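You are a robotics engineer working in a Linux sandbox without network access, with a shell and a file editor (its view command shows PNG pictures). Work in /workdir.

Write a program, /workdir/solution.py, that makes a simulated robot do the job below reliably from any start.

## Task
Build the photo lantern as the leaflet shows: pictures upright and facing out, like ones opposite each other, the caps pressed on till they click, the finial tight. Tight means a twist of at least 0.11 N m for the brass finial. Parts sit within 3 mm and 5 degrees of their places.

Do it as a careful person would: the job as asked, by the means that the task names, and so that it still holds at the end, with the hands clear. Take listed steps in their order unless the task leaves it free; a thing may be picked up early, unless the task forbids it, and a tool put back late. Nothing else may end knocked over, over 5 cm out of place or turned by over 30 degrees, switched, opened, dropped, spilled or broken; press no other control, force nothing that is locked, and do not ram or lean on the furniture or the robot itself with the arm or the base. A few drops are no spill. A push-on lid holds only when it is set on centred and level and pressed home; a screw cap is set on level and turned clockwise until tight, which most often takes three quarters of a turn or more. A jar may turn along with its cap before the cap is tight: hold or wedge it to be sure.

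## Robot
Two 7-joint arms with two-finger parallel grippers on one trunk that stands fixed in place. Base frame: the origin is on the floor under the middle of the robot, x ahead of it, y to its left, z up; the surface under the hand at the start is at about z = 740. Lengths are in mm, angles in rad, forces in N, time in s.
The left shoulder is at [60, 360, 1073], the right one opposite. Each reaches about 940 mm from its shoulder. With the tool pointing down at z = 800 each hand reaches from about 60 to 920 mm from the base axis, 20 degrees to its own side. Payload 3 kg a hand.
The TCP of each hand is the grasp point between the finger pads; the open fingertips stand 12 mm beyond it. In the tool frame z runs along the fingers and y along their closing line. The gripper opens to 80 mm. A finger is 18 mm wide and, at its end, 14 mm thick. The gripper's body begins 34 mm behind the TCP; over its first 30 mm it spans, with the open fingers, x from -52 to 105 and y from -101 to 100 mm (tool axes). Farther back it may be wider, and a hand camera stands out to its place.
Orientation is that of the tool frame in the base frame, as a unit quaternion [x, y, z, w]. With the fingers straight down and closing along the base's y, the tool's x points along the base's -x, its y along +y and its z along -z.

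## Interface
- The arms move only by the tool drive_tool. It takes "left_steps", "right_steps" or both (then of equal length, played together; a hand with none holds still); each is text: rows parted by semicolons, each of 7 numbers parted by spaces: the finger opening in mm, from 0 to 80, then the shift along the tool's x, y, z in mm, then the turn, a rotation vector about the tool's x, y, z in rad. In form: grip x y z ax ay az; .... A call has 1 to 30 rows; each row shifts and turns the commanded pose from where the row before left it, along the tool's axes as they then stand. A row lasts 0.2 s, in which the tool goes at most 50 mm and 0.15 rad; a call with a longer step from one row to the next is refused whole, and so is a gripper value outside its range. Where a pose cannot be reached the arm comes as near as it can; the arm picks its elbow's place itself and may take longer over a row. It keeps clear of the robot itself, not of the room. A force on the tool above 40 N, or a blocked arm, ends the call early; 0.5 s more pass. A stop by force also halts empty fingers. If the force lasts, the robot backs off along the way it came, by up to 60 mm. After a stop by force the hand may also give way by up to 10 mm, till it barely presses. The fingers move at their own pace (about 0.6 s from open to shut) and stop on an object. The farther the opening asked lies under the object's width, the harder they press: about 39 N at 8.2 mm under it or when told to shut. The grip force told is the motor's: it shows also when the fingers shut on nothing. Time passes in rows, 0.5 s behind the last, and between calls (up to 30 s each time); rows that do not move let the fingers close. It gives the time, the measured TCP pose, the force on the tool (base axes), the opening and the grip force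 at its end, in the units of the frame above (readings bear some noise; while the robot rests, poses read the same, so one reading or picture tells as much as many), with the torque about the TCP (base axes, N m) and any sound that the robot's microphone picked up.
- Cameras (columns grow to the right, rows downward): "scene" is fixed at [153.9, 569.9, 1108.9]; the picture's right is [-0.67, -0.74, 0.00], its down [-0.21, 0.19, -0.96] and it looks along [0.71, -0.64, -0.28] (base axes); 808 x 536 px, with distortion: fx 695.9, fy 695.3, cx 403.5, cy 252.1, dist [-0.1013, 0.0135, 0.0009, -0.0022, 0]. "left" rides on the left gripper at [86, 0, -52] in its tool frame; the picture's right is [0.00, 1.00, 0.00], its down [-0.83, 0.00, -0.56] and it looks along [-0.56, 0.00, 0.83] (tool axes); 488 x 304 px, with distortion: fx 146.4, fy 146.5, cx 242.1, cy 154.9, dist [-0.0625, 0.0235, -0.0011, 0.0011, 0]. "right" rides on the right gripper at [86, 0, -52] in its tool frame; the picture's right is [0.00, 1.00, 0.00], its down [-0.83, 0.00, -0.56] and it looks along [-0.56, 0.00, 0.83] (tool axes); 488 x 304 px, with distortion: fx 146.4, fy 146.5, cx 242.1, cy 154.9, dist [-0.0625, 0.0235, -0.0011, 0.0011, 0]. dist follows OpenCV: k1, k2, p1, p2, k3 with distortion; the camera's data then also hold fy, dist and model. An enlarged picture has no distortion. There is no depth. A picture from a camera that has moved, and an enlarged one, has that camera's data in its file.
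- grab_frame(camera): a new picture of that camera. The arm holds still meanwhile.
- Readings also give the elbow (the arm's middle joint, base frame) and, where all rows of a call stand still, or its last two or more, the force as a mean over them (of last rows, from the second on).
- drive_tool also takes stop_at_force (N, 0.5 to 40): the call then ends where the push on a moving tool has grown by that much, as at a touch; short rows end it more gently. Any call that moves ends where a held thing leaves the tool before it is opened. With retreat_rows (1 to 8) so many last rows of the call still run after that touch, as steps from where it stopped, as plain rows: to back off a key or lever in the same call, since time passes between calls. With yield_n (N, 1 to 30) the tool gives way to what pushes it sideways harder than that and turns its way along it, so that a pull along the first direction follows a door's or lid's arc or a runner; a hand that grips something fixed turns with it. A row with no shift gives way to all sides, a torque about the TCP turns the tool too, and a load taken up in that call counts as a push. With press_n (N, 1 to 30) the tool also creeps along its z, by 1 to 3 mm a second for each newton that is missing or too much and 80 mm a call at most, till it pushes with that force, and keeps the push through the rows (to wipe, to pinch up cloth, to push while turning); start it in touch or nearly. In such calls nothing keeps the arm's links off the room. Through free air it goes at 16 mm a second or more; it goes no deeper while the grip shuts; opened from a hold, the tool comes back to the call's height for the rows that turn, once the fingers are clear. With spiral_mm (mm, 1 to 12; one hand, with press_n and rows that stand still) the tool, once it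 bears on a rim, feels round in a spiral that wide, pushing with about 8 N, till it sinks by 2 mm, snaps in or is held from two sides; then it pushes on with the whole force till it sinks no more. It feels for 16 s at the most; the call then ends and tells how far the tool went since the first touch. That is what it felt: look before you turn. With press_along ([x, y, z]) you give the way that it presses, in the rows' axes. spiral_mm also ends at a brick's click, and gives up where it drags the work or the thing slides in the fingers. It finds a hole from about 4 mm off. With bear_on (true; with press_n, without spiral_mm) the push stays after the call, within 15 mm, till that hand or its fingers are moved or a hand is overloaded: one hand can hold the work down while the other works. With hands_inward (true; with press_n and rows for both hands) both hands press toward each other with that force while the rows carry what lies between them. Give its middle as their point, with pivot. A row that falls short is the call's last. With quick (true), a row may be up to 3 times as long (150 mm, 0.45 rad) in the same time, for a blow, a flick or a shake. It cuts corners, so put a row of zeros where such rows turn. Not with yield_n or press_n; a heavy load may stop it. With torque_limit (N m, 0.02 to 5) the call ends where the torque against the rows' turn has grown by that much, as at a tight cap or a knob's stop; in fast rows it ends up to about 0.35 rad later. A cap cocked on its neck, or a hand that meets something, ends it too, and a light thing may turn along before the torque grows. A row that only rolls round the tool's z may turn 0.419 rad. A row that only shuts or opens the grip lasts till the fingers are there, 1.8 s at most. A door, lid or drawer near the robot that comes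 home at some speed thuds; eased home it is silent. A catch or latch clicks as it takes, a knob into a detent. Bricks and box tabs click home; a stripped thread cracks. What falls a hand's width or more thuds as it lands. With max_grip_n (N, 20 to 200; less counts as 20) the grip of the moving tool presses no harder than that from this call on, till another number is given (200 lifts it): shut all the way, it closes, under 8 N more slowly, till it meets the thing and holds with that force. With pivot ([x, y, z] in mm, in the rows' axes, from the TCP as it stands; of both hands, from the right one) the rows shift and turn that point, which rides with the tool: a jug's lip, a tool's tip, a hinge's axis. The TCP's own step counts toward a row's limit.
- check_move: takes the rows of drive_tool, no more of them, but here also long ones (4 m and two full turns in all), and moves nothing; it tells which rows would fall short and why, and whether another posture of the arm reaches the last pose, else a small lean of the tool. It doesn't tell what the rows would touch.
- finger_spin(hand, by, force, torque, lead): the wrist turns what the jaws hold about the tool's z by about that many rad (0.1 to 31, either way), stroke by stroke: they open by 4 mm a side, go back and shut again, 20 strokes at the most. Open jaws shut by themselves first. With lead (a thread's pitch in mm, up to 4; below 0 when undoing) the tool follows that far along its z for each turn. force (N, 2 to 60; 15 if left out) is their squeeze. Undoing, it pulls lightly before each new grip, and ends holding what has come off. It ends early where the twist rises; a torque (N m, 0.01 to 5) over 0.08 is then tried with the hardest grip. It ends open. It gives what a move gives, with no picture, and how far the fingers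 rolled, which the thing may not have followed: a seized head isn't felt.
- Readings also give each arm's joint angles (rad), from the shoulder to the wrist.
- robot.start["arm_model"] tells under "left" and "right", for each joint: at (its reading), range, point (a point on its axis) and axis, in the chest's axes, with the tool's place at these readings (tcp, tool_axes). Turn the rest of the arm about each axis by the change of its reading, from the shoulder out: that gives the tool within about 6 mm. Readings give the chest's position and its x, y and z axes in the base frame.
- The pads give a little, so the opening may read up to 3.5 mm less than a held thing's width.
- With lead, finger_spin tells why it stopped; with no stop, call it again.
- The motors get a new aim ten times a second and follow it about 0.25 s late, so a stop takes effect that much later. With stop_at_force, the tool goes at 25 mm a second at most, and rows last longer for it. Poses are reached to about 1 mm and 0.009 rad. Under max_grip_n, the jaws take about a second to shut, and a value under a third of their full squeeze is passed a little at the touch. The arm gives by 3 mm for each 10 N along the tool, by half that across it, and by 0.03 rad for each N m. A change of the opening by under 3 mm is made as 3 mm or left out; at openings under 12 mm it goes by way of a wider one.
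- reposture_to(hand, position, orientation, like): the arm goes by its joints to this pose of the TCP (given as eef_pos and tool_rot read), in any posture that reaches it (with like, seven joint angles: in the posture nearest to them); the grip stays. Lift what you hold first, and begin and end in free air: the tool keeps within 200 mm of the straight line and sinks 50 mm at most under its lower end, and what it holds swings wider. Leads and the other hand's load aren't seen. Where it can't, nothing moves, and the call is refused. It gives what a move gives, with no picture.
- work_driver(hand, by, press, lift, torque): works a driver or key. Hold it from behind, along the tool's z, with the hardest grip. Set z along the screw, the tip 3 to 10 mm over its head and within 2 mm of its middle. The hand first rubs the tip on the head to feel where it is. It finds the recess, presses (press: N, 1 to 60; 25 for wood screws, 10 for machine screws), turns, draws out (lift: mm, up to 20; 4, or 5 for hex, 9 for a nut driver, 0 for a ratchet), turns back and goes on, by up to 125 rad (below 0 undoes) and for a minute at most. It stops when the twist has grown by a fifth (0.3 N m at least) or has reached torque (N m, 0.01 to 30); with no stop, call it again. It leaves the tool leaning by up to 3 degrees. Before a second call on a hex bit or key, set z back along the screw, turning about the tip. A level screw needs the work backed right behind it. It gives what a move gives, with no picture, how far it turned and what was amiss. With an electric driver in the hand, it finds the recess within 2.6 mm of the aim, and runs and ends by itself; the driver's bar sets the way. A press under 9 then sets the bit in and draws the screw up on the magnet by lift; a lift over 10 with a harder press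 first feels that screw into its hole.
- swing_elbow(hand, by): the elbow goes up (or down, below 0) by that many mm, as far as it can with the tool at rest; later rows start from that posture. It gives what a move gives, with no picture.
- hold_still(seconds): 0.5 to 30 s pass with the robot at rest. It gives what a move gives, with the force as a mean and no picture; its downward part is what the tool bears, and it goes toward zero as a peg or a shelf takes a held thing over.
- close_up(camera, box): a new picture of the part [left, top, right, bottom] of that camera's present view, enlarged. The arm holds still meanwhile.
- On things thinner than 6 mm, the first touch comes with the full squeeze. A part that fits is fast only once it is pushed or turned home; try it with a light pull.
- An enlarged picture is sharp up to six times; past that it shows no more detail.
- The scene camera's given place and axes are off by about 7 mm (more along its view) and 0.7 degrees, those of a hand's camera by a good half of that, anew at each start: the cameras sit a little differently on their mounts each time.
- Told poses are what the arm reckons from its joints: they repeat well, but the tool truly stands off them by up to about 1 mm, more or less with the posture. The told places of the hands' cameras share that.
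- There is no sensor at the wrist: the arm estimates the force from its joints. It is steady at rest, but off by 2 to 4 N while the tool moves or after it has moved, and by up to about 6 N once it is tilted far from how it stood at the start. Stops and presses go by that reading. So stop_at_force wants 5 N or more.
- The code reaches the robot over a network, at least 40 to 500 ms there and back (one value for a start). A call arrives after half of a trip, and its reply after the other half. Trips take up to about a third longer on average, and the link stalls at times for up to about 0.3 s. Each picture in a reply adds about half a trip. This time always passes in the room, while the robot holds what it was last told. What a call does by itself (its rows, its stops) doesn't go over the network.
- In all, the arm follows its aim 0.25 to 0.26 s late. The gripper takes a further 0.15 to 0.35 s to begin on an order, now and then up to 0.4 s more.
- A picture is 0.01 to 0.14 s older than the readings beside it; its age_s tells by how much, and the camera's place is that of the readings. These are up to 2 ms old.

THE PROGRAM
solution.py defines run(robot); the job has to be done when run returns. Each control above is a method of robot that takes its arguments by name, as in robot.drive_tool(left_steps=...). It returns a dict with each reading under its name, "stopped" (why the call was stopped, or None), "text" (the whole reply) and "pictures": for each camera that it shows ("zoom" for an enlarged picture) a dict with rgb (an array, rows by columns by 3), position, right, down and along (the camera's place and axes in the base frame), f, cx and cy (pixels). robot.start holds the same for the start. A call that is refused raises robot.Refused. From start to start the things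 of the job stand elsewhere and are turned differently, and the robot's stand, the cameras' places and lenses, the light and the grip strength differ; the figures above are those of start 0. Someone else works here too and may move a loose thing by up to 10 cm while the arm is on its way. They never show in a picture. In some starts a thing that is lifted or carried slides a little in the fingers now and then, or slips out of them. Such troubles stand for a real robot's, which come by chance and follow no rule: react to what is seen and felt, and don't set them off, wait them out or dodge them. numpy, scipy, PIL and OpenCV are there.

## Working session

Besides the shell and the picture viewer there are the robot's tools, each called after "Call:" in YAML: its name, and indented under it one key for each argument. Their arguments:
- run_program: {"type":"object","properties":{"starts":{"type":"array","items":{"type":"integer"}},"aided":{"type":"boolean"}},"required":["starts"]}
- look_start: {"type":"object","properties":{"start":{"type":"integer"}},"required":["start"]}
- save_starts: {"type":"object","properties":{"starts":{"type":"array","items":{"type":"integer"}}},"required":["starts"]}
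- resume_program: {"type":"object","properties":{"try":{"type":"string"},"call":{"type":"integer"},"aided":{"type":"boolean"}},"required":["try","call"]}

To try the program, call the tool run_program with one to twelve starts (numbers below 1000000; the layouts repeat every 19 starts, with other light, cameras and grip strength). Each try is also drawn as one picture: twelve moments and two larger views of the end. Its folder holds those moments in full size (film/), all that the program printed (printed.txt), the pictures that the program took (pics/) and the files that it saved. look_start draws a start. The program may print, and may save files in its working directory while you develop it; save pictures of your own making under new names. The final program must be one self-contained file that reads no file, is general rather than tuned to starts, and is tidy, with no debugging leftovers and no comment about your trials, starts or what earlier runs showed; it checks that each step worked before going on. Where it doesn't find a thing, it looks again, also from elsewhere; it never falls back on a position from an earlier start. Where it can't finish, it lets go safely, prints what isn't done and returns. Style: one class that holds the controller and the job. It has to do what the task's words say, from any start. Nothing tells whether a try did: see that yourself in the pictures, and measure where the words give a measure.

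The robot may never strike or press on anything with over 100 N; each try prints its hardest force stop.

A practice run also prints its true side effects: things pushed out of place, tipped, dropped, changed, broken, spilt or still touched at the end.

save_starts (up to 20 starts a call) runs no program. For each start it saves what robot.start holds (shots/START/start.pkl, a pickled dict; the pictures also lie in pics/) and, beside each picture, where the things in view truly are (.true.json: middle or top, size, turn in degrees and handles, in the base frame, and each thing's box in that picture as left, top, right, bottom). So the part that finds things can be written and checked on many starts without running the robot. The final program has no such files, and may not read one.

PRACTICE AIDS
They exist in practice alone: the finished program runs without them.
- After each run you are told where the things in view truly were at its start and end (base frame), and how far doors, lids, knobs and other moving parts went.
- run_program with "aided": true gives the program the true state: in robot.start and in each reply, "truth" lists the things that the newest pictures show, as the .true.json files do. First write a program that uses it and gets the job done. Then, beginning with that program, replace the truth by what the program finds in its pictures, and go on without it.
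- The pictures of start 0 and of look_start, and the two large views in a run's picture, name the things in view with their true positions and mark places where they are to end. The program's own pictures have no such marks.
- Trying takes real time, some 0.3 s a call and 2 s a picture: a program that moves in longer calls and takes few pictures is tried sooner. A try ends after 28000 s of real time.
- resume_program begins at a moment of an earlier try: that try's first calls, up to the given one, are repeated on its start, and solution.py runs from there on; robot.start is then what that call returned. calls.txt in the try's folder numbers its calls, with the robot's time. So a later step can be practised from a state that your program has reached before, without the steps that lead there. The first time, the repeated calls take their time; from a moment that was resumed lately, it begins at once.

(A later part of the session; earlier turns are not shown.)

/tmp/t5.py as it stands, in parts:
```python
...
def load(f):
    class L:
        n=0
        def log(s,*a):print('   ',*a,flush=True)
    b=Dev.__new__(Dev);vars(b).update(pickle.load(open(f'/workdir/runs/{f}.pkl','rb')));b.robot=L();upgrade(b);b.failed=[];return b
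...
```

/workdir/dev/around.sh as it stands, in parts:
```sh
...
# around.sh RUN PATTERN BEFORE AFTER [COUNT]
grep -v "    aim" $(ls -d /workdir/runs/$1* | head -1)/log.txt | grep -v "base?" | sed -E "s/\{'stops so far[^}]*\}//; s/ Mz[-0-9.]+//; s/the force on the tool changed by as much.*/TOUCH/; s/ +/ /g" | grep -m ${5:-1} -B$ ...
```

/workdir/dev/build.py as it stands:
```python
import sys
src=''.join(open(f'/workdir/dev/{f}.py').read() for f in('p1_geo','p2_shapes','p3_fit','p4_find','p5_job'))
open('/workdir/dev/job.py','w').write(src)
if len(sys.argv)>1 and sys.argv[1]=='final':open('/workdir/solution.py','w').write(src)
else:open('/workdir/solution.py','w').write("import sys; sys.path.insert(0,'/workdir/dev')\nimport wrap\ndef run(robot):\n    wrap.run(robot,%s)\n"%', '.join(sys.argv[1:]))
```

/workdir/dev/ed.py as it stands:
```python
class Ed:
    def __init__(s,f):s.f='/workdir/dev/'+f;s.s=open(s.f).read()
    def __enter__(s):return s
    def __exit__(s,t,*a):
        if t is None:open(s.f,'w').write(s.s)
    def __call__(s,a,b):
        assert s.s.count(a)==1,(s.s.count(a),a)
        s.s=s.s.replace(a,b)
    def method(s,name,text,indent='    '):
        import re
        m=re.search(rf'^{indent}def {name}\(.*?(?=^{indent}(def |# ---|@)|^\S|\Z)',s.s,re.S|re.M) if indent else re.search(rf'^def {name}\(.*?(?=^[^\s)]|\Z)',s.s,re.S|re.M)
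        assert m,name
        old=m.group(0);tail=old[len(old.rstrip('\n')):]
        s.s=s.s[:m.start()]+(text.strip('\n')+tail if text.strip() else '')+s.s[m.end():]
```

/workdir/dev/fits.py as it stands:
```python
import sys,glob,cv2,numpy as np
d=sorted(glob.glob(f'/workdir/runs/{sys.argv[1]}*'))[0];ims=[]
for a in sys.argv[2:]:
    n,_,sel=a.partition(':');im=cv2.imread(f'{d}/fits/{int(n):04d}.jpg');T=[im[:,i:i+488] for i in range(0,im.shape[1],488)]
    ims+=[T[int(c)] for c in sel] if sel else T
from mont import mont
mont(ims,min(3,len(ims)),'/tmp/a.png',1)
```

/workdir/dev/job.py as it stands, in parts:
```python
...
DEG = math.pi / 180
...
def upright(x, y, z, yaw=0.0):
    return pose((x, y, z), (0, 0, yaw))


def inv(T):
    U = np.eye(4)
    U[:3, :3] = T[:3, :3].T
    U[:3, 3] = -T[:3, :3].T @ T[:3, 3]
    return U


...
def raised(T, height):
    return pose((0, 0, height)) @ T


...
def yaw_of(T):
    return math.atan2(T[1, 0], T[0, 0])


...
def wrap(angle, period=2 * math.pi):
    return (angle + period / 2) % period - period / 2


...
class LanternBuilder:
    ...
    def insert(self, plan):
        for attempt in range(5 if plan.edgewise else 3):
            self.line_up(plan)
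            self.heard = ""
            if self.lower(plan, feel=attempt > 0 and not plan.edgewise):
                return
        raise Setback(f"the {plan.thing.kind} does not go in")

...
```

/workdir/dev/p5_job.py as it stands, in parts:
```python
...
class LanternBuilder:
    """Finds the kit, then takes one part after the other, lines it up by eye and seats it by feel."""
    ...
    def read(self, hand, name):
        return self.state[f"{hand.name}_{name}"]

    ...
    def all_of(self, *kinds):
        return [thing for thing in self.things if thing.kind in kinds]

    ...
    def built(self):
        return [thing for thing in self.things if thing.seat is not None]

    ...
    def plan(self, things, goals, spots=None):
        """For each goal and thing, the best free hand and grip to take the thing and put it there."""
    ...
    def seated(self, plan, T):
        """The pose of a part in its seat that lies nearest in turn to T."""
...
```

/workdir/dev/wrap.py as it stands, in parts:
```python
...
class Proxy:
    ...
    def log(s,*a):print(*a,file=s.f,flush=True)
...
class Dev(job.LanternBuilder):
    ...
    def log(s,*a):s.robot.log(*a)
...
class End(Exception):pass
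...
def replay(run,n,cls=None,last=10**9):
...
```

```bash
cd /workdir/dev && cat p3_fit.py && sed -n 1,122p p2_shapes.py
```

```text
# ---------------------------------------------------------------- fitting shapes to pictures

FULL_LIGHT = 80.0


def make_view(picture, camera, tool_at=None):
    """An undistorted picture with its camera's told pose and its light, warmth and green channels."""
    told, tool = pose(picture["position"]), None
    told[:3, :3] = Rotation.from_matrix(np.array([picture[k] for k in ("right", "down", "along")]).T).as_matrix()
    if tool_at is not None:
        tool = told @ inv(CAMERA_MOUNT)
        tool[:3, 3] = tool_at
        told = tool @ CAMERA_MOUNT
    rgb = picture["rgb"].astype(np.float32)
    mix = np.array([[1 / 3, 1 / 3, 1 / 3], [0.5, 0, -0.5], [-0.25, 0.5, -0.25]], np.float32)
    return Record(camera=camera, told=told, T=told, tool=tool, f=picture["f"], rgb=rgb,
                  centre=np.array([picture["cx"], picture["cy"]]), size=np.array(rgb.shape[1::-1]),
                  channels=cv2.GaussianBlur(rgb @ mix.T, (0, 0), 0.8))


def project(view, points):
    """Pixels and depths of points in the base frame."""
    local = place(inv(view.T), points)
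    depth = local[..., 2]
    return view.centre + view.f * local[..., :2] / np.maximum(depth, 1.0)[..., None], depth


def sample(image, pixels):
    pixels = pixels.astype(np.float32)
    return cv2.remap(image, pixels[..., 0], pixels[..., 1], cv2.INTER_LINEAR, borderMode=cv2.BORDER_REPLICATE)


def sighting(view, shape, T, moves, others=()):
    """A shape expected at T in a view. moves: (unknown's name, its frame, sign); others may hide it."""
    return Record(view=view, shape=shape, T=T, moves=list(moves), others=list(others))


def moved(s, values):
    T = s.T
    for name, frame, sign in s.moves:
        step = pose(values[name][:3], values[name][3:])
        T = frame @ (step if sign > 0 else inv(step)) @ inv(frame) @ T
    return pose(T[:3, 3], turn_of(T))


def scan_edges(s, values, radius):
    """How strong an edge the picture shows at each pixel across the shape's expected edges; more in the shade."""
    view, T = s.view, moved(s, values)
    eye = view.T[:3, 3]
    scale = view.f / max(np.linalg.norm(T[:3, 3] - eye), 60.0)
    local, ways, tone = outline(s.shape, place(inv(T), eye), max(0.7, 7 / scale))
    points = place(T, local)
    pixels, depth = project(view, points)
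    keep = (depth > 20) & (pixels > 4).all(axis=1) & (pixels < view.size - 5).all(axis=1)
    for shape, U in s.others:
        if keep.any():
            back = inv(U)
            ends = points[keep] - 2.5 * unit(points[keep] - eye)
            keep[keep] = ~blocked(shape, place(back, eye), place(back, ends), -0.3)
    if keep.sum() < 3:
        return None
    local, points, pixels, depth, tone = local[keep], points[keep], pixels[keep], depth[keep], tone[keep]
    along = unit(project(view, points + 0.1 * ways[keep] @ T[:3, :3].T)[0] - pixels)
    normal = np.c_[-along[:, 1], along[:, 0]]
    reach = np.maximum(radius * view.f / depth, 2.0)
    half = int(min(reach.max(), 120)) + 3
    offsets = np.arange(-half, half + 1)
    line = pixels[:, None] + offsets[None, :, None] * normal[:, None]
    profile = np.mean([sample(view.channels, line + d * along[:, None]) for d in (-2.5, -1.2, 0, 1.2, 2.5)], axis=0)
    shade = np.clip(profile[:, half - 4:half + 5, :1].mean(axis=1, keepdims=True) / FULL_LIGHT, 0.5, 1)
    slope = np.gradient(profile, axis=1) / shade
    signed = np.maximum((slope * tone[:, None]).sum(axis=2), 0)
    strength = np.where(tone.any(axis=1)[:, None], signed, np.linalg.norm(slope, axis=2))
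    return Record(sighting=s, local=local, pixels=pixels, normal=normal, reach=reach, offsets=offsets,
                  strength=strength, scale=view.f / depth, outer=tone.any(axis=1))


def edge_slopes(scan, values, columns):
    """The edges' present offsets in pixels, and how these change with each unknown."""
    s = scan.sighting
    points = place(moved(s, values), scan.local)
    pixels, depth = project(s.view, points)
    ray = (pixels - s.view.centre) / s.view.f
    push = np.c_[scan.normal, -(scan.normal * ray).sum(axis=1)] @ s.view.T[:3, :3].T * (s.view.f / depth)[:, None]
    J = np.zeros((len(points), 6 * len(columns)))
    for name, frame, sign in s.moves:
        k = 6 * columns.index(name)
        J[:, k:k + 3] += sign * push @ frame[:3, :3]
        J[:, k + 3:k + 6] += sign * np.cross(points - frame[:3, 3], push) @ frame[:3, :3]
    return ((pixels - scan.pixels) * scan.normal).sum(axis=1), J


def pick_edges(scan):
    """For each edge point the offset of the likeliest edge in the picture, and how clear that is."""
    g, rows = scan.strength, np.arange(len(scan.strength))
    peak = (g >= np.roll(g, 1, axis=1)) & (g > np.roll(g, -1, axis=1))
    nearness = scan.offsets / scan.reach[:, None]
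    merit = np.where(peak & (np.abs(nearness) <= 1), g / (g + 12) * np.exp(-0.7 * nearness ** 2), 0)
    merit[:, [0, -1]] = 0
    k = np.clip(merit.argmax(axis=1), 1, g.shape[1] - 2)
    before, best, after = g[rows, k - 1], g[rows, k], g[rows, k + 1]
    offset = scan.offsets[k] + np.clip(0.5 * (after - before) / np.maximum(2 * best - before - after, 1e-6), -1, 1)
    return offset, np.where(merit.max(axis=1) > 0, best ** 2 / (best ** 2 + 3.0 ** 2), 0)


def vote(sightings, values, name, spans, radius):
    """Set one unknown to the point of a grid (spans: axis -> (half width, step)) with most edge support."""
    columns = list(values)
    axes = [np.arange(-int(w / d), int(w / d) + 1) * d for w, d in spans.values()]
    grid = np.array(list(itertools.product(*axes)), np.float32)
    support = np.zeros(len(grid))
    for s in sightings:
        scan = scan_edges(s, values, radius)
        if scan is None:
            continue
        J = edge_slopes(scan, values, columns)[1][:, [6 * columns.index(name) + axis for axis in spans]]
        blur = 0.4 * np.abs(J * [d for _, d in spans.values()]).max(axis=1).mean()
        clear = ndimage.maximum_filter1d(scan.strength / (scan.strength + 8), 1 + 2 * int(blur), axis=1)
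        clear = ndimage.gaussian_filter1d(clear, max(blur, 0.7), axis=1)
        some = np.arange(0, len(J), 1 + len(J) // 400)
        k = np.clip(np.rint(grid @ J[some].T).astype(int) - scan.offsets[0], 0, len(scan.offsets) - 1)
        support += clear[some, k].sum(axis=1) * len(J) / len(some)
    values[name][list(spans)] += grid[support.argmax()]


def refine(sightings, values, spreads, radii, slack=0.4):
    """Robust least squares of the unknowns (six numbers each, with these prior spreads) on the edges.

    Leaves in each sighting how many edge points it has and what share of them lie within slack mm of an edge.
    """
    columns = [name for name in values if any(name == move[0] for s in sightings for move in s.moves)]
    spread = np.maximum(np.concatenate([spreads[name] for name in columns]), 1e-7)
    x = np.concatenate([values[name] for name in columns])
    H = np.eye(len(x))
    for radius in radii:
        scans = [scan for scan in (scan_edges(s, values, radius) for s in sightings) if scan is not None]
        picks = [pick_edges(scan) for scan in scans]
        for s in sightings:
            s.count, s.share = 0, 0.0
        for tolerance in (0.5, 0.3, 0.2):
            H, g = np.eye(len(x)), -x / spread
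            for scan, (offset, clarity) in zip(scans, picks):
                now, J = edge_slopes(scan, values, columns)
                miss = offset - now
                weight = clarity / (1 + (miss / np.maximum(tolerance * scan.reach, 0.6)) ** 2) / 2.0 ** 2
                J = J * spread
                H += J.T @ (J * weight[:, None])
                g += J.T @ (miss * weight)
                good = (np.abs(miss) < np.maximum(slack * scan.scale, 1.0)) & (clarity > 0.3)
                counted = scan.outer if scan.outer.sum() >= 10 else np.ones(len(good), bool)
                scan.sighting.count, scan.sighting.share = int(counted.sum()), float(good[counted].mean())
            x = x + np.linalg.solve(H, g) * spread
            values.update({name: x[6 * i:6 * i + 6].copy() for i, name in enumerate(columns)})
    doubt = np.sqrt(np.diag(np.linalg.inv(H))) * spread
    return {name: doubt[6 * i:6 * i + 6] for i, name in enumerate(columns)}


def support_of(sightings, blind=0.0, unseen=0):
    """The share of the expected edges, and so many more, that the pictures bear out; blind if next to none shows."""
    total = sum(s.count for s in sightings)
    return sum(s.count * s.share for s in sightings) / (total + unseen) if total >= 12 else blind


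# ---------------------------------------------------------------- the kit and the hands (mm)

ROD = 45.0
CORNERS = [(ROD, ROD), (ROD, -ROD), (-ROD, ROD), (-ROD, -ROD)]
DECK, POCKET_FLOOR, ROD_TOP = 24.0, 20.0, 128.0
POST_TOP = POCKET_FLOOR + 92
FRAME_TOP = POST_TOP + 8
NECK_TOP = FRAME_TOP + 38
CAP_TOP, GROOVE = 15.2, 14.0

SHAPES = {
    "base": [merge(loft([(2, 64), (DECK, 64)], WARM, True, rims=[1]),
                   *[loft([(DECK, 9.75)], WARM, True, at) for at in CORNERS]),
             merge(loft([(DECK, 23.9), (31.3, 23.9)], DARK), loft([(31.3, 19.75)], DARK)),
             *[loft([(DECK, 2.5), (ROD_TOP - 1.5, 2.5), (ROD_TOP, 1.5)], PLAIN, at=at, rims=[2], sides=[0])
               for at in CORNERS]],
    "light": [loft([(1.5, 18.9), (22.4, 18.55)], PALE, rims=[1]), loft([(1.5, 18.7)], PLAIN),
              loft([(22.5, 2), (28.5, 3.7), (39.5, 0.6)], PLAIN, rims=[], sides=[1])],
    "tube": [merge(loft([(0, 28), (70, 28)], PALE), loft([(70, 24.9)], PALE))],
    "post": [loft([(0, 8.3), (3, 9.1), (89, 9.1), (92, 8.3)], DARK, True, rims=[0, 3])],
    "pane": [block((-1.2, 1.2), (-39.4, 39.4), (0, 86), edges=True)],
    "frame": [merge(*[block(x, y, (0, 8), WARM) for wide, bar in [((-58, 58), (33, 58)), ((-58, 58), (-58, -33))]
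                      for x, y in ((wide, bar), (bar, wide))],
                    loft([(0, 58), (8, 58)], WARM, True, solid=False), loft([(8, 33), (0, 33)], WARM, True),
                    *[loft([(8, 3.05)], WARM, at=at) for at in CORNERS])],
    "cap": [loft([(0, 7.4), (12.2, 7.4), (CAP_TOP, 4)], PLAIN)],
    "roof": [merge(loft([(0, 30.5), (2, 32), (7, 32), (7, 36.5), (10.2, 36.5), (30, 11)], DARK, True,
                        rims=[0, 3, 4], sides=[3, 4]),
                   loft([(30, 10.8), (45.2, 10.8)], DARK, rims=[1])),
             loft([(45.2, 2.9), (53.2, 2.9)], PLAIN, rims=[])],
    "finial": [loft([(0, 12), (10.2, 12), (10.2, 9.3), (13.3, 4), (19.2, 7.3), (26.3, 3.7)], PLAIN,
                    rims=[0, 1, 5], sides=[0, 4])],
    "rack": [block((-64.5, 64.5), (-108, 108), (-8, 0), WARM, True),
             *[block(sorted((x + 1.6 * s, x + 12 * s)), (-108, 108), (0, GROOVE), edges=True)
               for x in (-45, 45) for s in (1, -1)]],
    "board": [block((-28, 28), (-28, 28), (-12, 0)), loft([(0, 2.5), (20, 2.5)], PLAIN)],
    "leaflet": [block((0, 2), (-225, 225), (0, 300))],
}
SHAPES["dog"] = SHAPES["hills"] = SHAPES["pane"]
LEAFLET_LEAN = 0.45

CAMERA_MOUNT = pose((86, 0, -52))
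CAMERA_MOUNT[:3, :3] = Rotation.from_matrix([[0, -0.8268, -0.5625], [1, 0, 0], [0, -0.5625, 0.8268]]).as_matrix()
FINGER_TIP = 11.5


def hand_boxes(opening):
    """The hand in the tool frame as boxes of x, y and z spans; the first four are the fingers."""
    w = opening / 2
    fingers = [((-x, x), sorted((s * (w + near), s * (w + far))), z) for s in (1, -1)
               for x, near, far, z in ((9, 0, 14.5, (-6, FINGER_TIP)), (10.5, 7, 26, (-34, -6)))]
    return np.array(fingers + [((-21, 21), (-102, 102), (-60, -34)), ((-31, 31), (-102, 102), (-105, -60)),
                               ((-53, -25), (-30, 30), (-97, -52)), ((25, 80), (-6, 6), (-105, -66)),
                               ((72, 108), (-15, 15), (-90, -46)), ((-48, 48), (-48, 48), (-260, -105))], float)


def finger_depth(tilt):
    """How far the fingers reach below the TCP at a tilt in degrees."""
    return FINGER_TIP * math.cos(tilt * DEG) + 9 * abs(math.sin(tilt * DEG))


def hand_corners(opening):
    return np.array([corner for box in hand_boxes(opening) for corner in itertools.product(*box)])


def hand_shape(opening, own_view):
    """What of a hand can hide things from its own camera, or from another one."""
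    return [block(*box) for box in hand_boxes(opening)[:4 if own_view else None]]


def finger_marks(opening):
    """The two faces of each dark finger pad that a hand's camera sees, with their clear edges."""
    parts = []
    for s in (1, -1):
        def at(x, y, z):
            return x, s * (opening / 2 + y), z
        front = block((8.75, 8.8), sorted((s * opening / 2, s * (opening / 2 + 9.45))), (-6.3, 9.2), DARK)
        front.lines = [(at(8.8, 9.45, -4.5), at(8.8, 9.45, 8)), (at(8.8, 2, 9.2), at(8.8, 8, 9.2))]
        back = block((-8.1, 8.8), sorted((s * opening / 2, s * (opening / 2 + 8.1))), (-6.3, -6.25), DARK)
        back.lines = [(at(7, 8.1, -6.3), at(-7, 8.1, -6.3)), (at(-8.1, 1.5, -6.3), at(-8.1, 7, -6.3))]
        parts += [front, back]
    return parts


def skin(shape):
    """Points all over a shape's surface, for clearance checks."""
    points = [edge_points(part, np.array([0.0, 0.0, 1e4]), 4.0)[0] for part in shape]
    for part in shape:
        for planes, (x, y, r, k) in zip(np.array(part.planes, float), part.cones):
            z0, z1 = -planes[0, 3], planes[1, 3]
            step = 4.0 if z1 - z0 < 150 else 12.0
            for z in np.linspace(z0, z1, 2 + int((z1 - z0) / step)):
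                if r < 1e3:
                    layers = [loft([(z, r + k * z)], PLAIN, at=(x, y))]
                else:
                    halves = planes[[2, 4], 3] - (x, y) - planes[[2, 4], 2] * z
                    insets = np.arange(0, max(halves.min() - 8, 1) if z == z1 else 1, 12)
                    layers = [loft([(z, halves[0] - inset)], PLAIN, True, (x, y), halves[1] - inset) for inset in insets]
                points += [edge_points(layer, None, step + 2)[0] for layer in layers]
    return np.vstack(points)


SKINS = {kind: skin(shape) for kind, shape in SHAPES.items()}
MIDDLES = {kind: (points.min(axis=0) + points.max(axis=0)) / 2 for kind, points in SKINS.items()}


def resting(kind, lean):
    """The pose of a thing that rests at this lean, with its middle over the origin."""
    T = pose(turn=(0, lean * DEG, 0))
    return pose((*-place(T, MIDDLES[kind])[:2], -place(T, SKINS[kind])[:, 2].min(initial=0))) @ T


def box_distance(boxes, points, way):
    """Least distance from boxes to points that pass by them along a way; below zero inside one."""
    spans, points = boxes.transpose(1, 2, 0)[..., None].astype(np.float32), points.T.astype(np.float32)
    ahead = np.maximum(spans[2] - points[2], 0)
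    outside = [np.abs(at + ahead * float(rate) - (low + high) / 2) - (high - low) / 2
               for at, rate, (low, high) in zip(points, way / way[2], spans)]
    worst = float(functools.reduce(np.maximum, outside).min(initial=math.inf))
    return worst if worst < 0 else math.sqrt(sum(np.maximum(d, 0) ** 2 for d in outside).min(initial=math.inf))
```

```bash
cd /workdir/dev && sed -n 1,200p wrap.py | cut -c1-220 | head -150
```

```text
import os;os.environ['OMP_NUM_THREADS']=os.environ['OPENBLAS_NUM_THREADS']='1'
import pickle,time,os,sys,traceback,inspect,importlib.util,glob
spec=importlib.util.spec_from_file_location('job','/workdir/dev/job.py');job=importlib.util.module_from_spec(spec);spec.loader.exec_module(job)
globals().update({k:v for k,v in vars(job).items() if not k.startswith('__') and k!='run'})
np.set_printoptions(precision=2,suppress=True,linewidth=200)
def draw(view,items,name=''):
    im=view.rgb[:,:,::-1].astype(np.uint8).copy()
    for s,T in items:
        sc=scan_edges(Record(view=view,shape=s.shape,T=T,moves=[],others=s.others),{},.5)
        if sc is None:continue
        for p,t in zip(sc.pixels,sc.outer):cv2.circle(im,tuple(np.rint(p*8).astype(int)),6,(0,255,0) if t else (255,0,255),-1,cv2.LINE_AA,3)
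    im=cv2.resize(im,(488,308),interpolation=cv2.INTER_AREA) if im.shape[1]>500 else im
    cv2.putText(im,name,(3,14),0,.5,(0,255,255),1);return im
class Proxy:
    def __init__(s,r,n=0):s._r=r;s.n=n;s.start=r.start;s.Refused=r.Refused;s.f=open('log.txt','a');s.t0=time.time();s.truth=None;s.rec=None
    def record(s,name,k,r):
        if isinstance(s._r,Replay):return
        if s.rec is None:
            p=f'/workdir/rec/{time.time():.0f}_{os.getpid()}.pkl';s.rec=open(p,'wb');open('rec.txt','w').write(p);pickle.dump(dict(s.start),s.rec)
        pickle.dump((s.n,name,k,r),s.rec);s.rec.flush()
    def log(s,*a):print(*a,file=s.f,flush=True)
    def __getattr__(s,name):
        def f(**k):
            r=getattr(s._r,name)(**k);s.n+=1;s.record(name,k,r)
            if r.get('truth'):s.truth=r['truth']
            if name in('close_up','grab_frame'):return r
            h=k.get('hand') or ('left' if 'left_steps' in k else 'right' if 'right_steps' in k else None)
            who='<'.join(x.function for x in inspect.stack(0)[1:9] if x.function not in('call','move','drive','go','run','build','f','advance','put_in','main'))
            o={a:b for a,b in k.items() if not a.endswith('_steps') and a not in('hand','press_along','position','orientation','like')}
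            if h and h+'_eef_pos' in r:
                s.log(f"#{s.n} t{r['t']} {h[0]} {who} n{k.get(h+'_steps','').count(';')+1} {o or ''} p{r[h+'_eef_pos']} F{r[h+'_wrist_force']} Mz{r[h+'_ft_torque'][2]} w{r[h+'_width']}/{r[h+'_grip_force']} q{r[h+'_joint 
                if name not in('drive_tool','reposture_to') or (r['stopped'] and 'as was asked' not in r['stopped']) or 'press_n' in k:s.log('    TEXT',' | '.join(l for l in r['text'].split('\n') if not l.startswith(('le
            elif name!='hold_still':s.log(f'#{s.n} {name} {who}',r['text'][:600])
            return r
        return f
class Dev(job.LanternBuilder):
    nfit=0
    def log(s,*a):s.robot.log(*a)
    def judge(s,sightings,values):
        sup=super().judge(sightings,values);st=[x.function for x in inspect.stack(0)[1:4]]
        if 'calibrate_on_fingers' in st and sup<.8:return sup
        if 'trace' in st and sup<.5:return sup
        if 'find' in st or 'pin_down' in st or 'make_out' in st or 'make_out_pane' in st:return sup
        if 'find_base' in st:s.log(f'  base? {sup:.2f}',moved(sightings[0],values)[:2,3]);return sup
        s.nfit+=1;V={}
        for x in sightings:V.setdefault(id(x.view),[]).append(x)
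        ims=[draw(L[0].view,[(x,moved(x,values)) for x in L],f'{s.nfit} {st[0]}<{st[1]} '+' '.join(f'{x.share:.2f}' for x in L)) for L in list(V.values())[:6]]
        os.makedirs('fits',exist_ok=True);cv2.imwrite(f'fits/{s.nfit:04d}.jpg',np.hstack([cv2.resize(i,(488,308)) for i in ims]),[1,88])
        s.log(f'  fit{s.nfit} {st[0]}<{st[1]} {sup:.2f}',' '.join(f'{x.view.camera[0]}{x.share:.2f}/{x.count}' for x in sightings[:15]),' '.join(f'{k}={v*[1,1,1,1e3,1e3,1e3]}' for k,v in values.items() if v.any()))
        return sup
    def take_stock(s,*a,**k):
        r=super().take_stock(*a,**k)
        s.log('STOCK',' '.join(f"{t.kind}({t.T[0,3]:.0f},{t.T[1,3]:.0f},{t.T[2,3]:.0f},{yaw_of(t.T)/DEG:.0f}|{getattr(t,'merit',0):.2f})" for t in s.things if t.kind!='board'));return r
    def choose(s,kind):
        t0=time.time();p=super().choose(kind)
        if not p:return p
        h=p.hand;T=p.thing.T@p.take
        s.log(f'PLAN {kind} {h.name} cost {p.cost:.1f} from {p.thing.T[:3,3]} seat {p.seat[:3,3]} tilt {math.asin(-p.grip[2,0])/DEG:.0f} spot {p.grip[:3,3]} yaw {s.twist(h,T)[0]/DEG:.0f}>{s.twist(h,p.put)[0]/DEG:.0f} str
    def make_out_pane(s,*a):return s.make_out(*a)
    def make_out(s,g,views):
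        kind,at=g.kind,middle_of(g);t0=time.time();pickle.dump((g,at,views,s.things,s.table,s.greys,s.handled),open(f'look{s.robot.n}.pkl','wb'));t=(super().make_out_pane if kind in PANES else super().make_out)(g,views)
        if t:T,sup=s.locate(t,views,1,.02,lean=.01,slack=.7,unseen=50)
        s.log('MADE OUT',kind,'at',at,'call',s.robot.n,t and f'{t.kind} {middle_of(t)} face {-t.T[:3,0]} lean {lean_of(t.T)/DEG:.0f} head {math.atan2(t.T[1,2],t.T[0,2])/DEG:.0f} sup {sup:.2f} fit{s.nfit}',f'{time.time()-
    def plan_move(s,thing):
        if inspect.stack(0)[1].function=='prospect':
            p=super().plan_move(thing);s.log(f'  if {middle_of(thing).round()} base {s.base.T[:2,3].round()}: {p.cost:.0f}') if 0 else 0;return p
        if hasattr(s.robot,'start'):pickle.dump({k:v for k,v in vars(s).items() if k not in('robot','state','remedies')},open(f'setup{s.robot.n}.pkl','wb'))
        t0=time.time();p=super().plan_move(thing)
        if p.cost==math.inf:s.log('SETUP none',thing.kind);return p
        h=p.hand;T=thing.T@p.take;P=p.put;tl=lambda T:f'yaw {s.twist(h,T)[0]/DEG:.0f} tilt {math.asin(-T[2,0])/DEG:.0f} at {T[:3,3]} str {s.stretch(h,T):.0f} bend {s.bend(h,T)/DEG:.0f}'
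        s.log(f'SETUP {thing.kind} {h.name} cost {p.cost:.1f} {tl(T)} > {tl(P)} lean {lean_of(p.origin)/DEG:.0f} {p.host and p.host.kind} ({time.time()-t0:.0f}s)');return p
    def push(s,thing,hand,tool,shift):
        s.log('SETUP push',thing.kind,f'{hand.name} at {tool[:3,3]} yaw {s.twist(hand,tool)[0]/DEG:.0f} tilt {math.asin(-tool[2,0])/DEG:.0f} by {shift}')
        if hasattr(s.robot,'start'):super().push(thing,hand,tool,shift)
    def slide(s,thing,hand,tool,move):
        s.log('SETUP slide',thing.kind,f'{hand.name} at {tool[:3,3]} yaw {s.twist(hand,tool)[0]/DEG:.0f} tilt {math.asin(-tool[2,0])/DEG:.0f} to {place(move,middle_of(thing))} turn {yaw_of(move)/DEG:.0f}')
        if hasattr(s.robot,'start'):super().slide(thing,hand,tool,move)
    def remedies_for(s,t):
        t0=time.time();R=list(super().remedies_for(t));best={}
        for c,m,a in sorted(R,key=lambda r:r[0]):best.setdefault(m.__name__,[]).append(c)
        s.log('SETUP options',' '.join(f'{k}:{len(v)} '+'/'.join(f'{c:.0f}' for c in v[:3]) for k,v in best.items()),f'{time.time()-t0:.0f}s');return R
    def shift_lantern(s,shift,h):
        s.log('SETUP lantern',shift,[o.kind for o in h]);super().shift_lantern(shift,h)
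    def relocate(s,p):
        if inspect.stack(0)[1].function in('make_room','shift_lantern'):s.log('SETUP clear',p.thing.kind,p.hand.name,middle_of(p.thing),'>',p.put[:3,3])
        if hasattr(s.robot,'start'):super().relocate(p)
    def note_aim(s,hand,aim):
        T=s.tool(hand);super().note_aim(hand,aim);s.log('    aim',np.round(T[:3,3]-aim[:3,3],1),np.rint(turn_of(T@inv(aim))*1e3),f'{hand.doubt[0,0]**.5:.2f}')
    def off_seat(s,plan,T):
        r=super().off_seat(plan,T);w=inspect.stack(0)[1].function
        if getattr(s,'_l',None)!=r:s.log(f'  off<{w} {r[0]:.2f} {r[1]:.2f} {r[2]*1e3:.1f}')
        s._l=r;return r
    nset=0;skip=()
    def report(s,text):
        s.log('REPORT',text,'| call',s.robot.n);s.nset+=1
        if s.drops is None or 'Setback' not in text:print(text)
        if s.drops is not None and s.nset>=5 and 'Setback' in text:
            k=next(kind for kind in STEPS if s.lacking(kind));s.skip=(*s.skip,k);s.nset=0;s.log('GIVEUP',k);print('gave up',k)
    def drag(s,t,shift):
        s.log('WAY',t[0].kind,shift)
        if hasattr(s.robot,'start'):super().drag(t,shift)
    def advance(s,kind):
        d={k:v for k,v in vars(s).items() if k not in('robot','remedies')};d['state']={k:v for k,v in s.state.items() if k!='pictures'}
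        pickle.dump(d,open(f'state{s.robot.n}.pkl','wb'));s.log(f'==== {kind} call {s.robot.n} real {time.time()-s.robot.t0:.0f} cpu {time.process_time():.0f}')
        super().advance(kind);s.nset=0
    drops=None;until=None
    def travel(s,hand,goal):
        while s.drops and s.drops[0][0] in s.skip:s.drops.pop(0)
        if s.drops and hand.load and hand.load.kind==s.drops[0][0] and hand.plan.host is s.base and inspect.stack(0)[1].function=='line_up' and gap(hand.aim,goal)[0]>60:
            kind,skip,d=s.drops[0]
            if skip:s.drops[0]=(kind,skip-1,d)
            else:
                s.drops.pop(0);A,B=(s.lifted(hand,T) for T in(hand.aim,goal));A=s.drawn_in(hand,A);ys=[s.twist(hand,T)[0] for T in(A,B)]
                n=1+int(gap(A,B)[0]/30);path=[A]
                for f in np.arange(1,n+1)/n:
                    T=upright(0,0,0,(ys[1]-ys[0])*f*min(1,.14*n/(abs(ys[1]-ys[0])+1e-6)))@A;T[:3,3]=A[:3,3]*(1-f)+B[:3,3]*f;path.append(s.drawn_in(hand,s.lifted(hand,T)))
                rows=s.rows_to(hand,path,32);L=np.cumsum([np.linalg.norm(r[:3]) for r in rows]);k=min(int(np.searchsorted(L,d if d>1 else d*L[-1])),len(rows)-1,25);s.log('DROP',kind,k,'of',len(rows));s.nset=-1
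                w=min(80,KIT[kind].width+12);text=';'.join(' '.join(f'{v:.6f}' for v in(0 if i<k-1 else w,*r)) for i,r in enumerate((rows[:k+2]+[STILL]*2)[:30]))
                s.call('drive_tool',**{hand.name+'_steps':text});s.forget_aim(hand);hand.grip=w;s.drive(hand,[STILL])
        return super().travel(hand,goal)
    def lacking(s,kind):
        if kind in s.skip:return 0
        if s.until and STEPS.index(kind)>STEPS.index(s.until):return 0
        return super().lacking(kind)
    resumed=False
    def get_ready(s):
        if s.resumed:s.resumed=False;return
        super().get_ready()
    def back_off(s):
        if not s.resumed:super().back_off()
def upgrade(b):
    if not hasattr(b,'underlays'):b.underlays=[item('frame',t.T) for t in b.loose('frame')]
    b.remedies=[]
def run(robot,resume=None,n=0,fn=None):
    start=int(os.getcwd().split('start')[-1].split('/')[0].split('_')[0]);until=None
    if isinstance(resume,dict):
        resume,n,until=resume[start];resume=f'{resume}_start{start}'
    if resume:
        b=Dev.__new__(Dev);vars(b).update(pickle.load(open(glob.glob(f'/workdir/runs/{resume}/state{n}.pkl')[0],'rb')));b.robot=Proxy(robot,n);b.resumed=True;upgrade(b);[b.forget_aim(h) for h in b.hands if not hasattr(h,
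    else:b=Dev(Proxy(robot))
    try:
        if fn and fn.endswith('.drops'):
            c=eval(open(fn).read());c=c.get(start,c.get(0)) if not resume else c['r']
            b.drops,b.until=list(c[0]),c[1];b.build()
        elif fn:
            g=dict(globals());exec(open(fn).read(),g);g['main'](b)
        else:
            if until:b.drops,b.until=[],until
            b.build()
    except Exception:
```

```bash
cd /workdir/dev && python3 fits.py 053_start187 124 && ls ../runs/053_start187 | head -50 | tr '\n' ' '; cat /tmp/sc.py
```

```text
calls.txt film film.png fits log.txt pics printed.txt rec.txt solution.py state1073.pkl state109.pkl state1190.pkl state149.pkl state194.pkl state248.pkl state291.pkl state331.pkl state370.pkl state426.pkl state475.pkl state526.pkl state587.pkl state636.pkl state682.pkl state834.pkl state950.pkl import sys;sys.path.insert(0,'/workdir/dev')
from wrap import *
class D(Dev):
    def calibrate_scene(s):
        super().calibrate_scene();raise End()
replay(sys.argv[1],0,D)
```

```bash
cd /workdir/dev && cat > /tmp/fo.py <<'E'
import sys;sys.path.insert(0,'/workdir/dev')
from wrap import *
for d in sorted(glob.glob('/workdir/runs/053_*')):
    out=[]
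    for f in sorted(glob.glob(d+'/state*.pkl'),key=lambda f:int(f.split('state')[-1][:-4])):
        s=pickle.load(open(f,'rb'))
        fr=[t for t in s['things'] if t.kind=='frame' and t.fast]
        if fr:
            U=inv(s['base'].T)@fr[0].T
            out.append(f"({U[0,3]:.1f},{U[1,3]:.1f},{U[2,3]:.1f},{wrap(yaw_of(U),math.pi/2)/DEG:.1f})")
    print(d[-3:],' '.join(out))
E
python3 /tmp/fo.py; sed -n 150,200p wrap.py | cut -c1-250
```

```text
186 (-0.3,-0.0,111.5,0.0) (-0.5,0.2,111.5,0.0) (-0.1,-0.5,111.5,-0.1) (-0.3,0.2,111.5,0.1) (-0.1,-0.0,111.6,0.1) (-0.1,0.2,111.8,-0.0)
187 (0.1,0.5,111.2,-0.0) (0.5,-0.0,111.3,-0.0) (-1.2,-2.7,112.4,-0.0) (-0.8,-2.9,112.2,0.4) (-0.9,-2.9,112.3,0.4) (-0.9,-3.0,112.2,0.4)
188 (0.0,0.4,111.4,-0.2) (-0.1,-1.4,111.5,-0.0) (-0.4,-0.5,111.2,0.2) (-0.5,-0.4,111.7,0.1) (-0.2,-0.6,111.7,0.2) (-0.3,-0.7,111.8,0.3)
189 (0.1,0.3,111.7,0.3) (0.1,0.4,111.6,0.1) (0.4,-0.1,111.6,0.2) (0.2,0.3,111.6,0.2) (0.4,-0.3,111.4,0.4) (0.3,0.1,111.4,0.2)
190 (0.6,-0.3,111.6,-0.0) (0.6,-0.2,111.8,0.1) (0.4,0.0,111.9,0.0) (0.8,-0.7,111.7,0.2) (0.6,-0.3,111.6,0.0) (0.8,-0.3,111.9,0.1)
191 (-0.1,-0.2,111.6,-0.0) (0.0,-0.4,111.8,-0.1) (0.1,-0.1,111.6,0.1) (0.1,-0.3,111.6,0.1) (0.1,-0.2,111.5,0.0) (0.2,-0.2,111.6,0.1)
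192 (-0.5,0.5,111.1,0.2) (-0.5,0.5,111.0,0.1) (-0.4,0.2,111.2,-0.0) (-0.2,0.5,111.7,0.1) (-0.4,0.7,111.2,0.4) (-0.7,0.8,111.2,0.2)
193 (-0.2,0.2,111.9,-0.2) (-0.2,-0.0,112.1,-0.1) (-0.1,0.3,111.8,0.1) (0.1,-0.1,111.7,0.2) (0.2,-0.1,111.6,-0.1) (0.3,0.3,111.8,-0.1)
194 (-0.1,-0.3,111.7,-0.1) (0.1,0.1,112.4,-0.0) (-0.0,0.2,111.6,-0.3) (-0.0,-0.2,111.7,-0.1) (-0.3,0.3,111.3,-0.4) (-0.3,0.1,111.2,-0.3)
195 (0.3,-0.8,111.3,0.0) (0.2,-0.7,110.9,0.0) (0.3,-0.2,111.1,-0.0) (0.4,-0.2,110.9,0.1) (0.3,-0.2,111.0,0.1) (0.1,-0.3,110.9,0.0)
196 (0.1,0.4,111.6,-0.1) (0.3,-0.0,111.6,-0.1) (0.3,-0.0,111.6,-0.1) (0.2,0.2,111.7,-0.1) (0.0,0.4,111.8,0.0) (0.2,0.4,111.8,-0.0) (0.2,0.4,111.8,-0.0) (0.2,0.5,111.7,-0.1)
197 (-0.3,0.1,111.9,-0.2) (-0.4,0.0,111.8,0.0) (-0.0,0.2,111.5,0.1) (-0.0,0.1,111.9,-0.1) (0.1,-0.1,111.5,-0.1) (0.2,0.2,111.8,0.1)
    except Exception:
        b.log(traceback.format_exc());print(traceback.format_exc()[-500:])
    b.log(f'END real {time.time()-b.robot.t0:.0f} cpu {time.process_time():.0f}')

class End(Exception):pass
class Replay:
    replay=True;Refused=KeyError
    def __init__(s,run,n):
        s.f=open(open(glob.glob(f'/workdir/runs/{run}/rec.txt')[0]).read(),'rb');s.start=pickle.load(s.f);s.n=n;s.last=10**9
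    def __getattr__(s,name):
        def f(**k):
            while True:
                try:n,nm,kk,r=pickle.load(s.f)
                except EOFError:raise End()
                if n>s.n:break
            s.n=n
            if nm!=name or n>s.last:raise End(f'{n} {nm} {name}')
            return r
        return f
def replay(run,n,cls=None,last=10**9):
    os.makedirs('/workdir/runs/rep',exist_ok=True);os.system('rm -rf /workdir/runs/rep/*');os.chdir('/workdir/runs/rep');cls=cls or Dev;R=Replay(run,n);R.last=last
    if n:
        b=cls.__new__(cls);vars(b).update(pickle.load(open(glob.glob(f'/workdir/runs/{run}/state{n}.pkl')[0],'rb')));b.robot=Proxy(R,n);b.resumed=True
    else:b=cls(Proxy(R))
    try:b.build()
    except End as e:print('END',e)
    except job.Setback as e:print('Setback',e)
    return b
```

View /tmp/a.png

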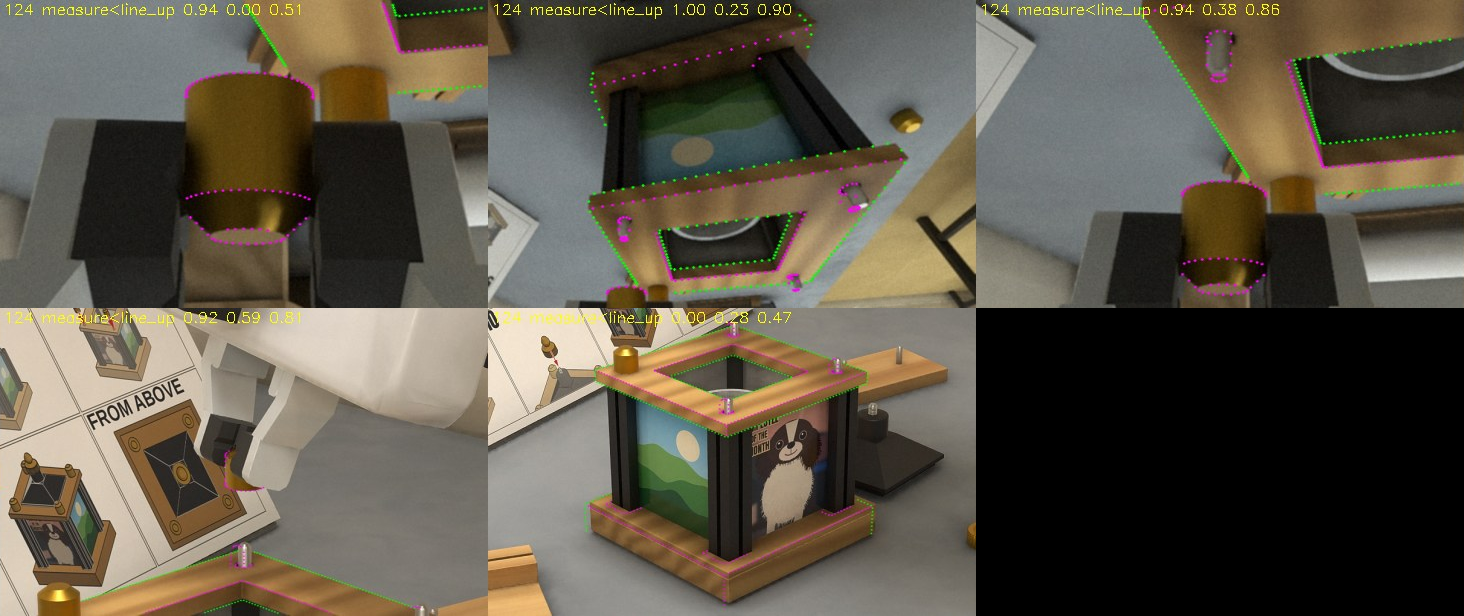

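```bash
cd /workdir/dev && mkdir -p bak8 && cp p*.py wrap.py bak8/ && cat > /tmp/cmp.py <<'E'
import sys;sys.path.insert(0,'/workdir/dev')
from wrap import *
import re,io,contextlib
out={}
for d in sorted(glob.glob('/workdir/runs/053_*')):
    run=d.split('/')[-1]
    calls=[(k,int(n)) for k,n in re.findall(r'==== (cap|roof|finial) call (\d+)',open(d+'/log.txt').read())]
    for k,n in calls[:7]:
        got=[]
        class D(Dev):
            def judge(s,a,b):return 1
            def choose(s,kind):return job.LanternBuilder.choose(s,kind)
            def measure(s,plan,reach,enough):
                if sys.argv[1]=='new' and not got:
                    for f in s.all_of('frame'):f.T=raised(s.base.T@f.seat,(inv(s.base.T)@f.T)[2,3]-112);f.T=s.base.T@upright(0,0,(inv(s.base.T)@f.T)[2,3],round(yaw_of(inv(s.base.T)@f.T)/(math.pi/2))*math.pi/2)
                r=super().measure(plan,reach,enough);got.append(s.seated(plan,plan.thing.T)[:3,3].copy())
                if len(got)==2:raise End()
                return r
        with contextlib.redirect_stdout(io.StringIO()):
            try:replay(run,n,D)
            except Exception as e:pass
        out[run[-3:],k,n]=got
pickle.dump(out,open(f'/tmp/cmp_{sys.argv[1]}.pkl','wb'))
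E
sed -i "s#os.makedirs('/workdir/runs/rep',exist_ok=True);os.system('rm -rf /workdir/runs/rep/\*');os.chdir('/workdir/runs/rep')#P='/workdir/runs/rep'+os.environ.get('REP','');os.makedirs(P,exist_ok=True);os.system(f'rm -rf {P}/*');os.chdir(P)#" wrap.py && grep -n "REP'" wrap.py | cut -c1-120
(REP=a timeout 1500 python3 /tmp/cmp.py old > /tmp/cmp_old.txt 2>&1 &) ; sleep 15
python3 - <<'E'
from ed import Ed
with Ed('p5_job.py') as e:
    e('''        spreads = dict(base=np.array([reach, reach, 0.6, 0.001, 0.001, 0.004 * reach]), part=tight)
        spreads.update({camera: np.array([1.5, 1.5, 1.5, 0.001, 0.001, 0.002]) for camera in onlookers})
        spreads.update({host.kind: np.array([0.5, 0.5, 0.4, 0.002, 0.002, 0.01]) for host in hosts[1:]})
''','''        spreads = dict(base=np.array([reach, reach, 0.6, 0.001, 0.001, 0.004 * reach]), part=tight, roof=ROOF_PLAY)
        spreads.update({camera: ONLOOKER_SPREAD for camera in onlookers})
''')
    e('''                own = [] if host is plan.host else [(host.kind, host.T, 1)]
''','''                own = [("roof", host.T, 1)] if host.kind == "roof" else []
''')
    e('''AIM_SCATTER = ''','''ONLOOKER_SPREAD = np.array([1.5, 1.5, 1.5, 0.001, 0.001, 0.002])
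ROOF_PLAY = np.array([0.5, 0.5, 0.4, 0.002, 0.002, 0.01])
AIM_SCATTER = ''')
    e('''        for host in self.built():
            if (plan.thing.kind, host.kind) in (("roof", "frame"), ("finial", "roof")):
                seat = host.T @ inv(host.seat) @ plan.seat
''','''        for roof in self.all_of("roof") if plan.thing.kind == "finial" else ():
            seat = roof.T @ inv(roof.seat) @ plan.seat
''')
    e('''        if thing.kind not in ("frame", "roof"):
            thing.T''','''        if thing.kind != "roof":
            thing.T''')
E
python3 build.py && REP=b timeout 560 python3 /tmp/cmp.py new; cat /tmp/cmp_old.txt; ls /tmp/cmp_*
```

```text
170:    P='/workdir/runs/rep'+os.environ.get('REP','');os.makedirs(P,exist_ok=True);os.system(f'rm -rf {P}/*');os.chdir(
/tmp/cmp_old.txt
```

```bash
cd /workdir/dev && (REP=b timeout 2500 python3 /tmp/cmp.py new > /tmp/cmp_new.txt 2>&1 &); sleep 5; cat p1_geo.py | sed -n 1,210p | head -120; awk 'length>120{print FILENAME": "FNR" "length}' p*_*.py | grep -v old
```

```text
"""Builds the photo lantern of the leaflet with two arms and three cameras."""
import contextlib
import functools
import itertools
import math
import operator
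from types import SimpleNamespace as Record

import cv2
import numpy as np
from scipy import ndimage
from scipy.optimize import least_squares, linear_sum_assignment
from scipy.spatial import KDTree
from scipy.spatial.distance import cdist
from scipy.spatial.transform import Rotation

UP = np.array([0.0, 0.0, 1.0])
DEG = math.pi / 180


# ---------------------------------------------------------------- poses

def pose(at=(0, 0, 0), turn=(0, 0, 0)):
    """4x4 pose from a place and a rotation vector."""
    T = np.eye(4)
    T[:3, :3] = cv2.Rodrigues(np.array(turn, float))[0]
    T[:3, 3] = at
    return T


def upright(x, y, z, yaw=0.0):
    return pose((x, y, z), (0, 0, yaw))


def inv(T):
    U = np.eye(4)
    U[:3, :3] = T[:3, :3].T
    U[:3, 3] = -T[:3, :3].T @ T[:3, 3]
    return U


def place(T, points):
    return np.asarray(points, float) @ T[:3, :3].T + T[:3, 3]


def raised(T, height):
    return pose((0, 0, height)) @ T


def turn_of(T):
    return Rotation.from_matrix(T[:3, :3]).as_rotvec()


def yaw_of(T):
    return math.atan2(T[1, 0], T[0, 0])


def lean_of(T):
    return math.acos(min(1.0, max(-1.0, T[2, 2])))


def heading_of(T):
    """Which way a pose's z axis leans."""
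    return math.atan2(T[1, 2], T[0, 2])


def gap(A, B):
    """Distance and angle between two poses."""
    D = inv(A) @ B
    return float(np.linalg.norm(D[:3, 3])), float(np.linalg.norm(turn_of(D)))


def wrap(angle, period=2 * math.pi):
    return (angle + period / 2) % period - period / 2


def unit(v):
    v = np.asarray(v, float)
    return v / np.maximum(np.linalg.norm(v, axis=-1, keepdims=True), 1e-9)


def tool_pose(at, yaw=0.0, tilt=0.0):
    """Fingers down, the camera looking along the heading yaw; tilt swings the fingers ahead."""
    return upright(*at, yaw) @ pose(turn=(0, math.pi - tilt, 0))


# ---------------------------------------------------------------- solids and their edges

DARK, PALE, WARM, PLAIN = (-1, 0, 0), (1, 0, 0), (0, 1, 0), (0, 0, 0)


def loft(profile, tone, square=False, at=(0, 0), depth=None, solid=True, rims=None, sides=None):
    """A round or square body from its (z, half width) profile, with the edges a camera sees.

    rims and sides pick the profile's corners and stretches that show as edges (all by default).
    """
    part = Record(planes=[], cones=[], lines=[], rings=[], walls=[], tone=np.array(tone, np.float32))
    x, y = at

    def corners(z, r):
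        return [(x + a * r, y + b * (depth or r), z) for a, b in ((1, 1), (-1, 1), (-1, -1), (1, -1))]

    for i, (z, r) in enumerate(profile):
        if rims is None or i in rims:
            if square:
                c = corners(z, r)
                part.lines += zip(c, c[1:] + c[:1])
            else:
                part.rings.append((x, y, z, r))
    for i, ((z0, r0), (z1, r1)) in enumerate(zip(profile, profile[1:])):
        if z1 <= z0:
            continue
        if sides is None or i in sides:
            if square:
                part.lines += zip(corners(z0, r0), corners(z1, r1))
            else:
                part.walls.append((x, y, z0, r0, z1, r1))
        if solid:
            k = (r1 - r0) / (z1 - z0)
            r = r0 - k * z0
p2_shapes.py: 98 121
p4_find.py: 20 121
p4_find.py: 31 122
p4_find.py: 38 121
p4_find.py: 61 130
p5_job.py: 274 121
p5_job.py: 351 121
p5_job.py: 476 122
p5_job.py: 534 121
p5_job.py: 572 122
p5_job.py: 624 122
p5_job.py: 683 122
p5_job.py: 786 124
p5_job.py: 962 121
p5_job.py: 1080 122
p5_job.py: 1094 126
p5_job.py: 1134 126
p5_job.py: 1143 127
p5_job.py: 1151 127
p5_job.py: 1175 123
p5_job.py: 1180 125
p5_job.py: 1306 124
p5_job.py: 1369 122
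p5_job.py: 1431 122
p5_job.py: 1682 121
```

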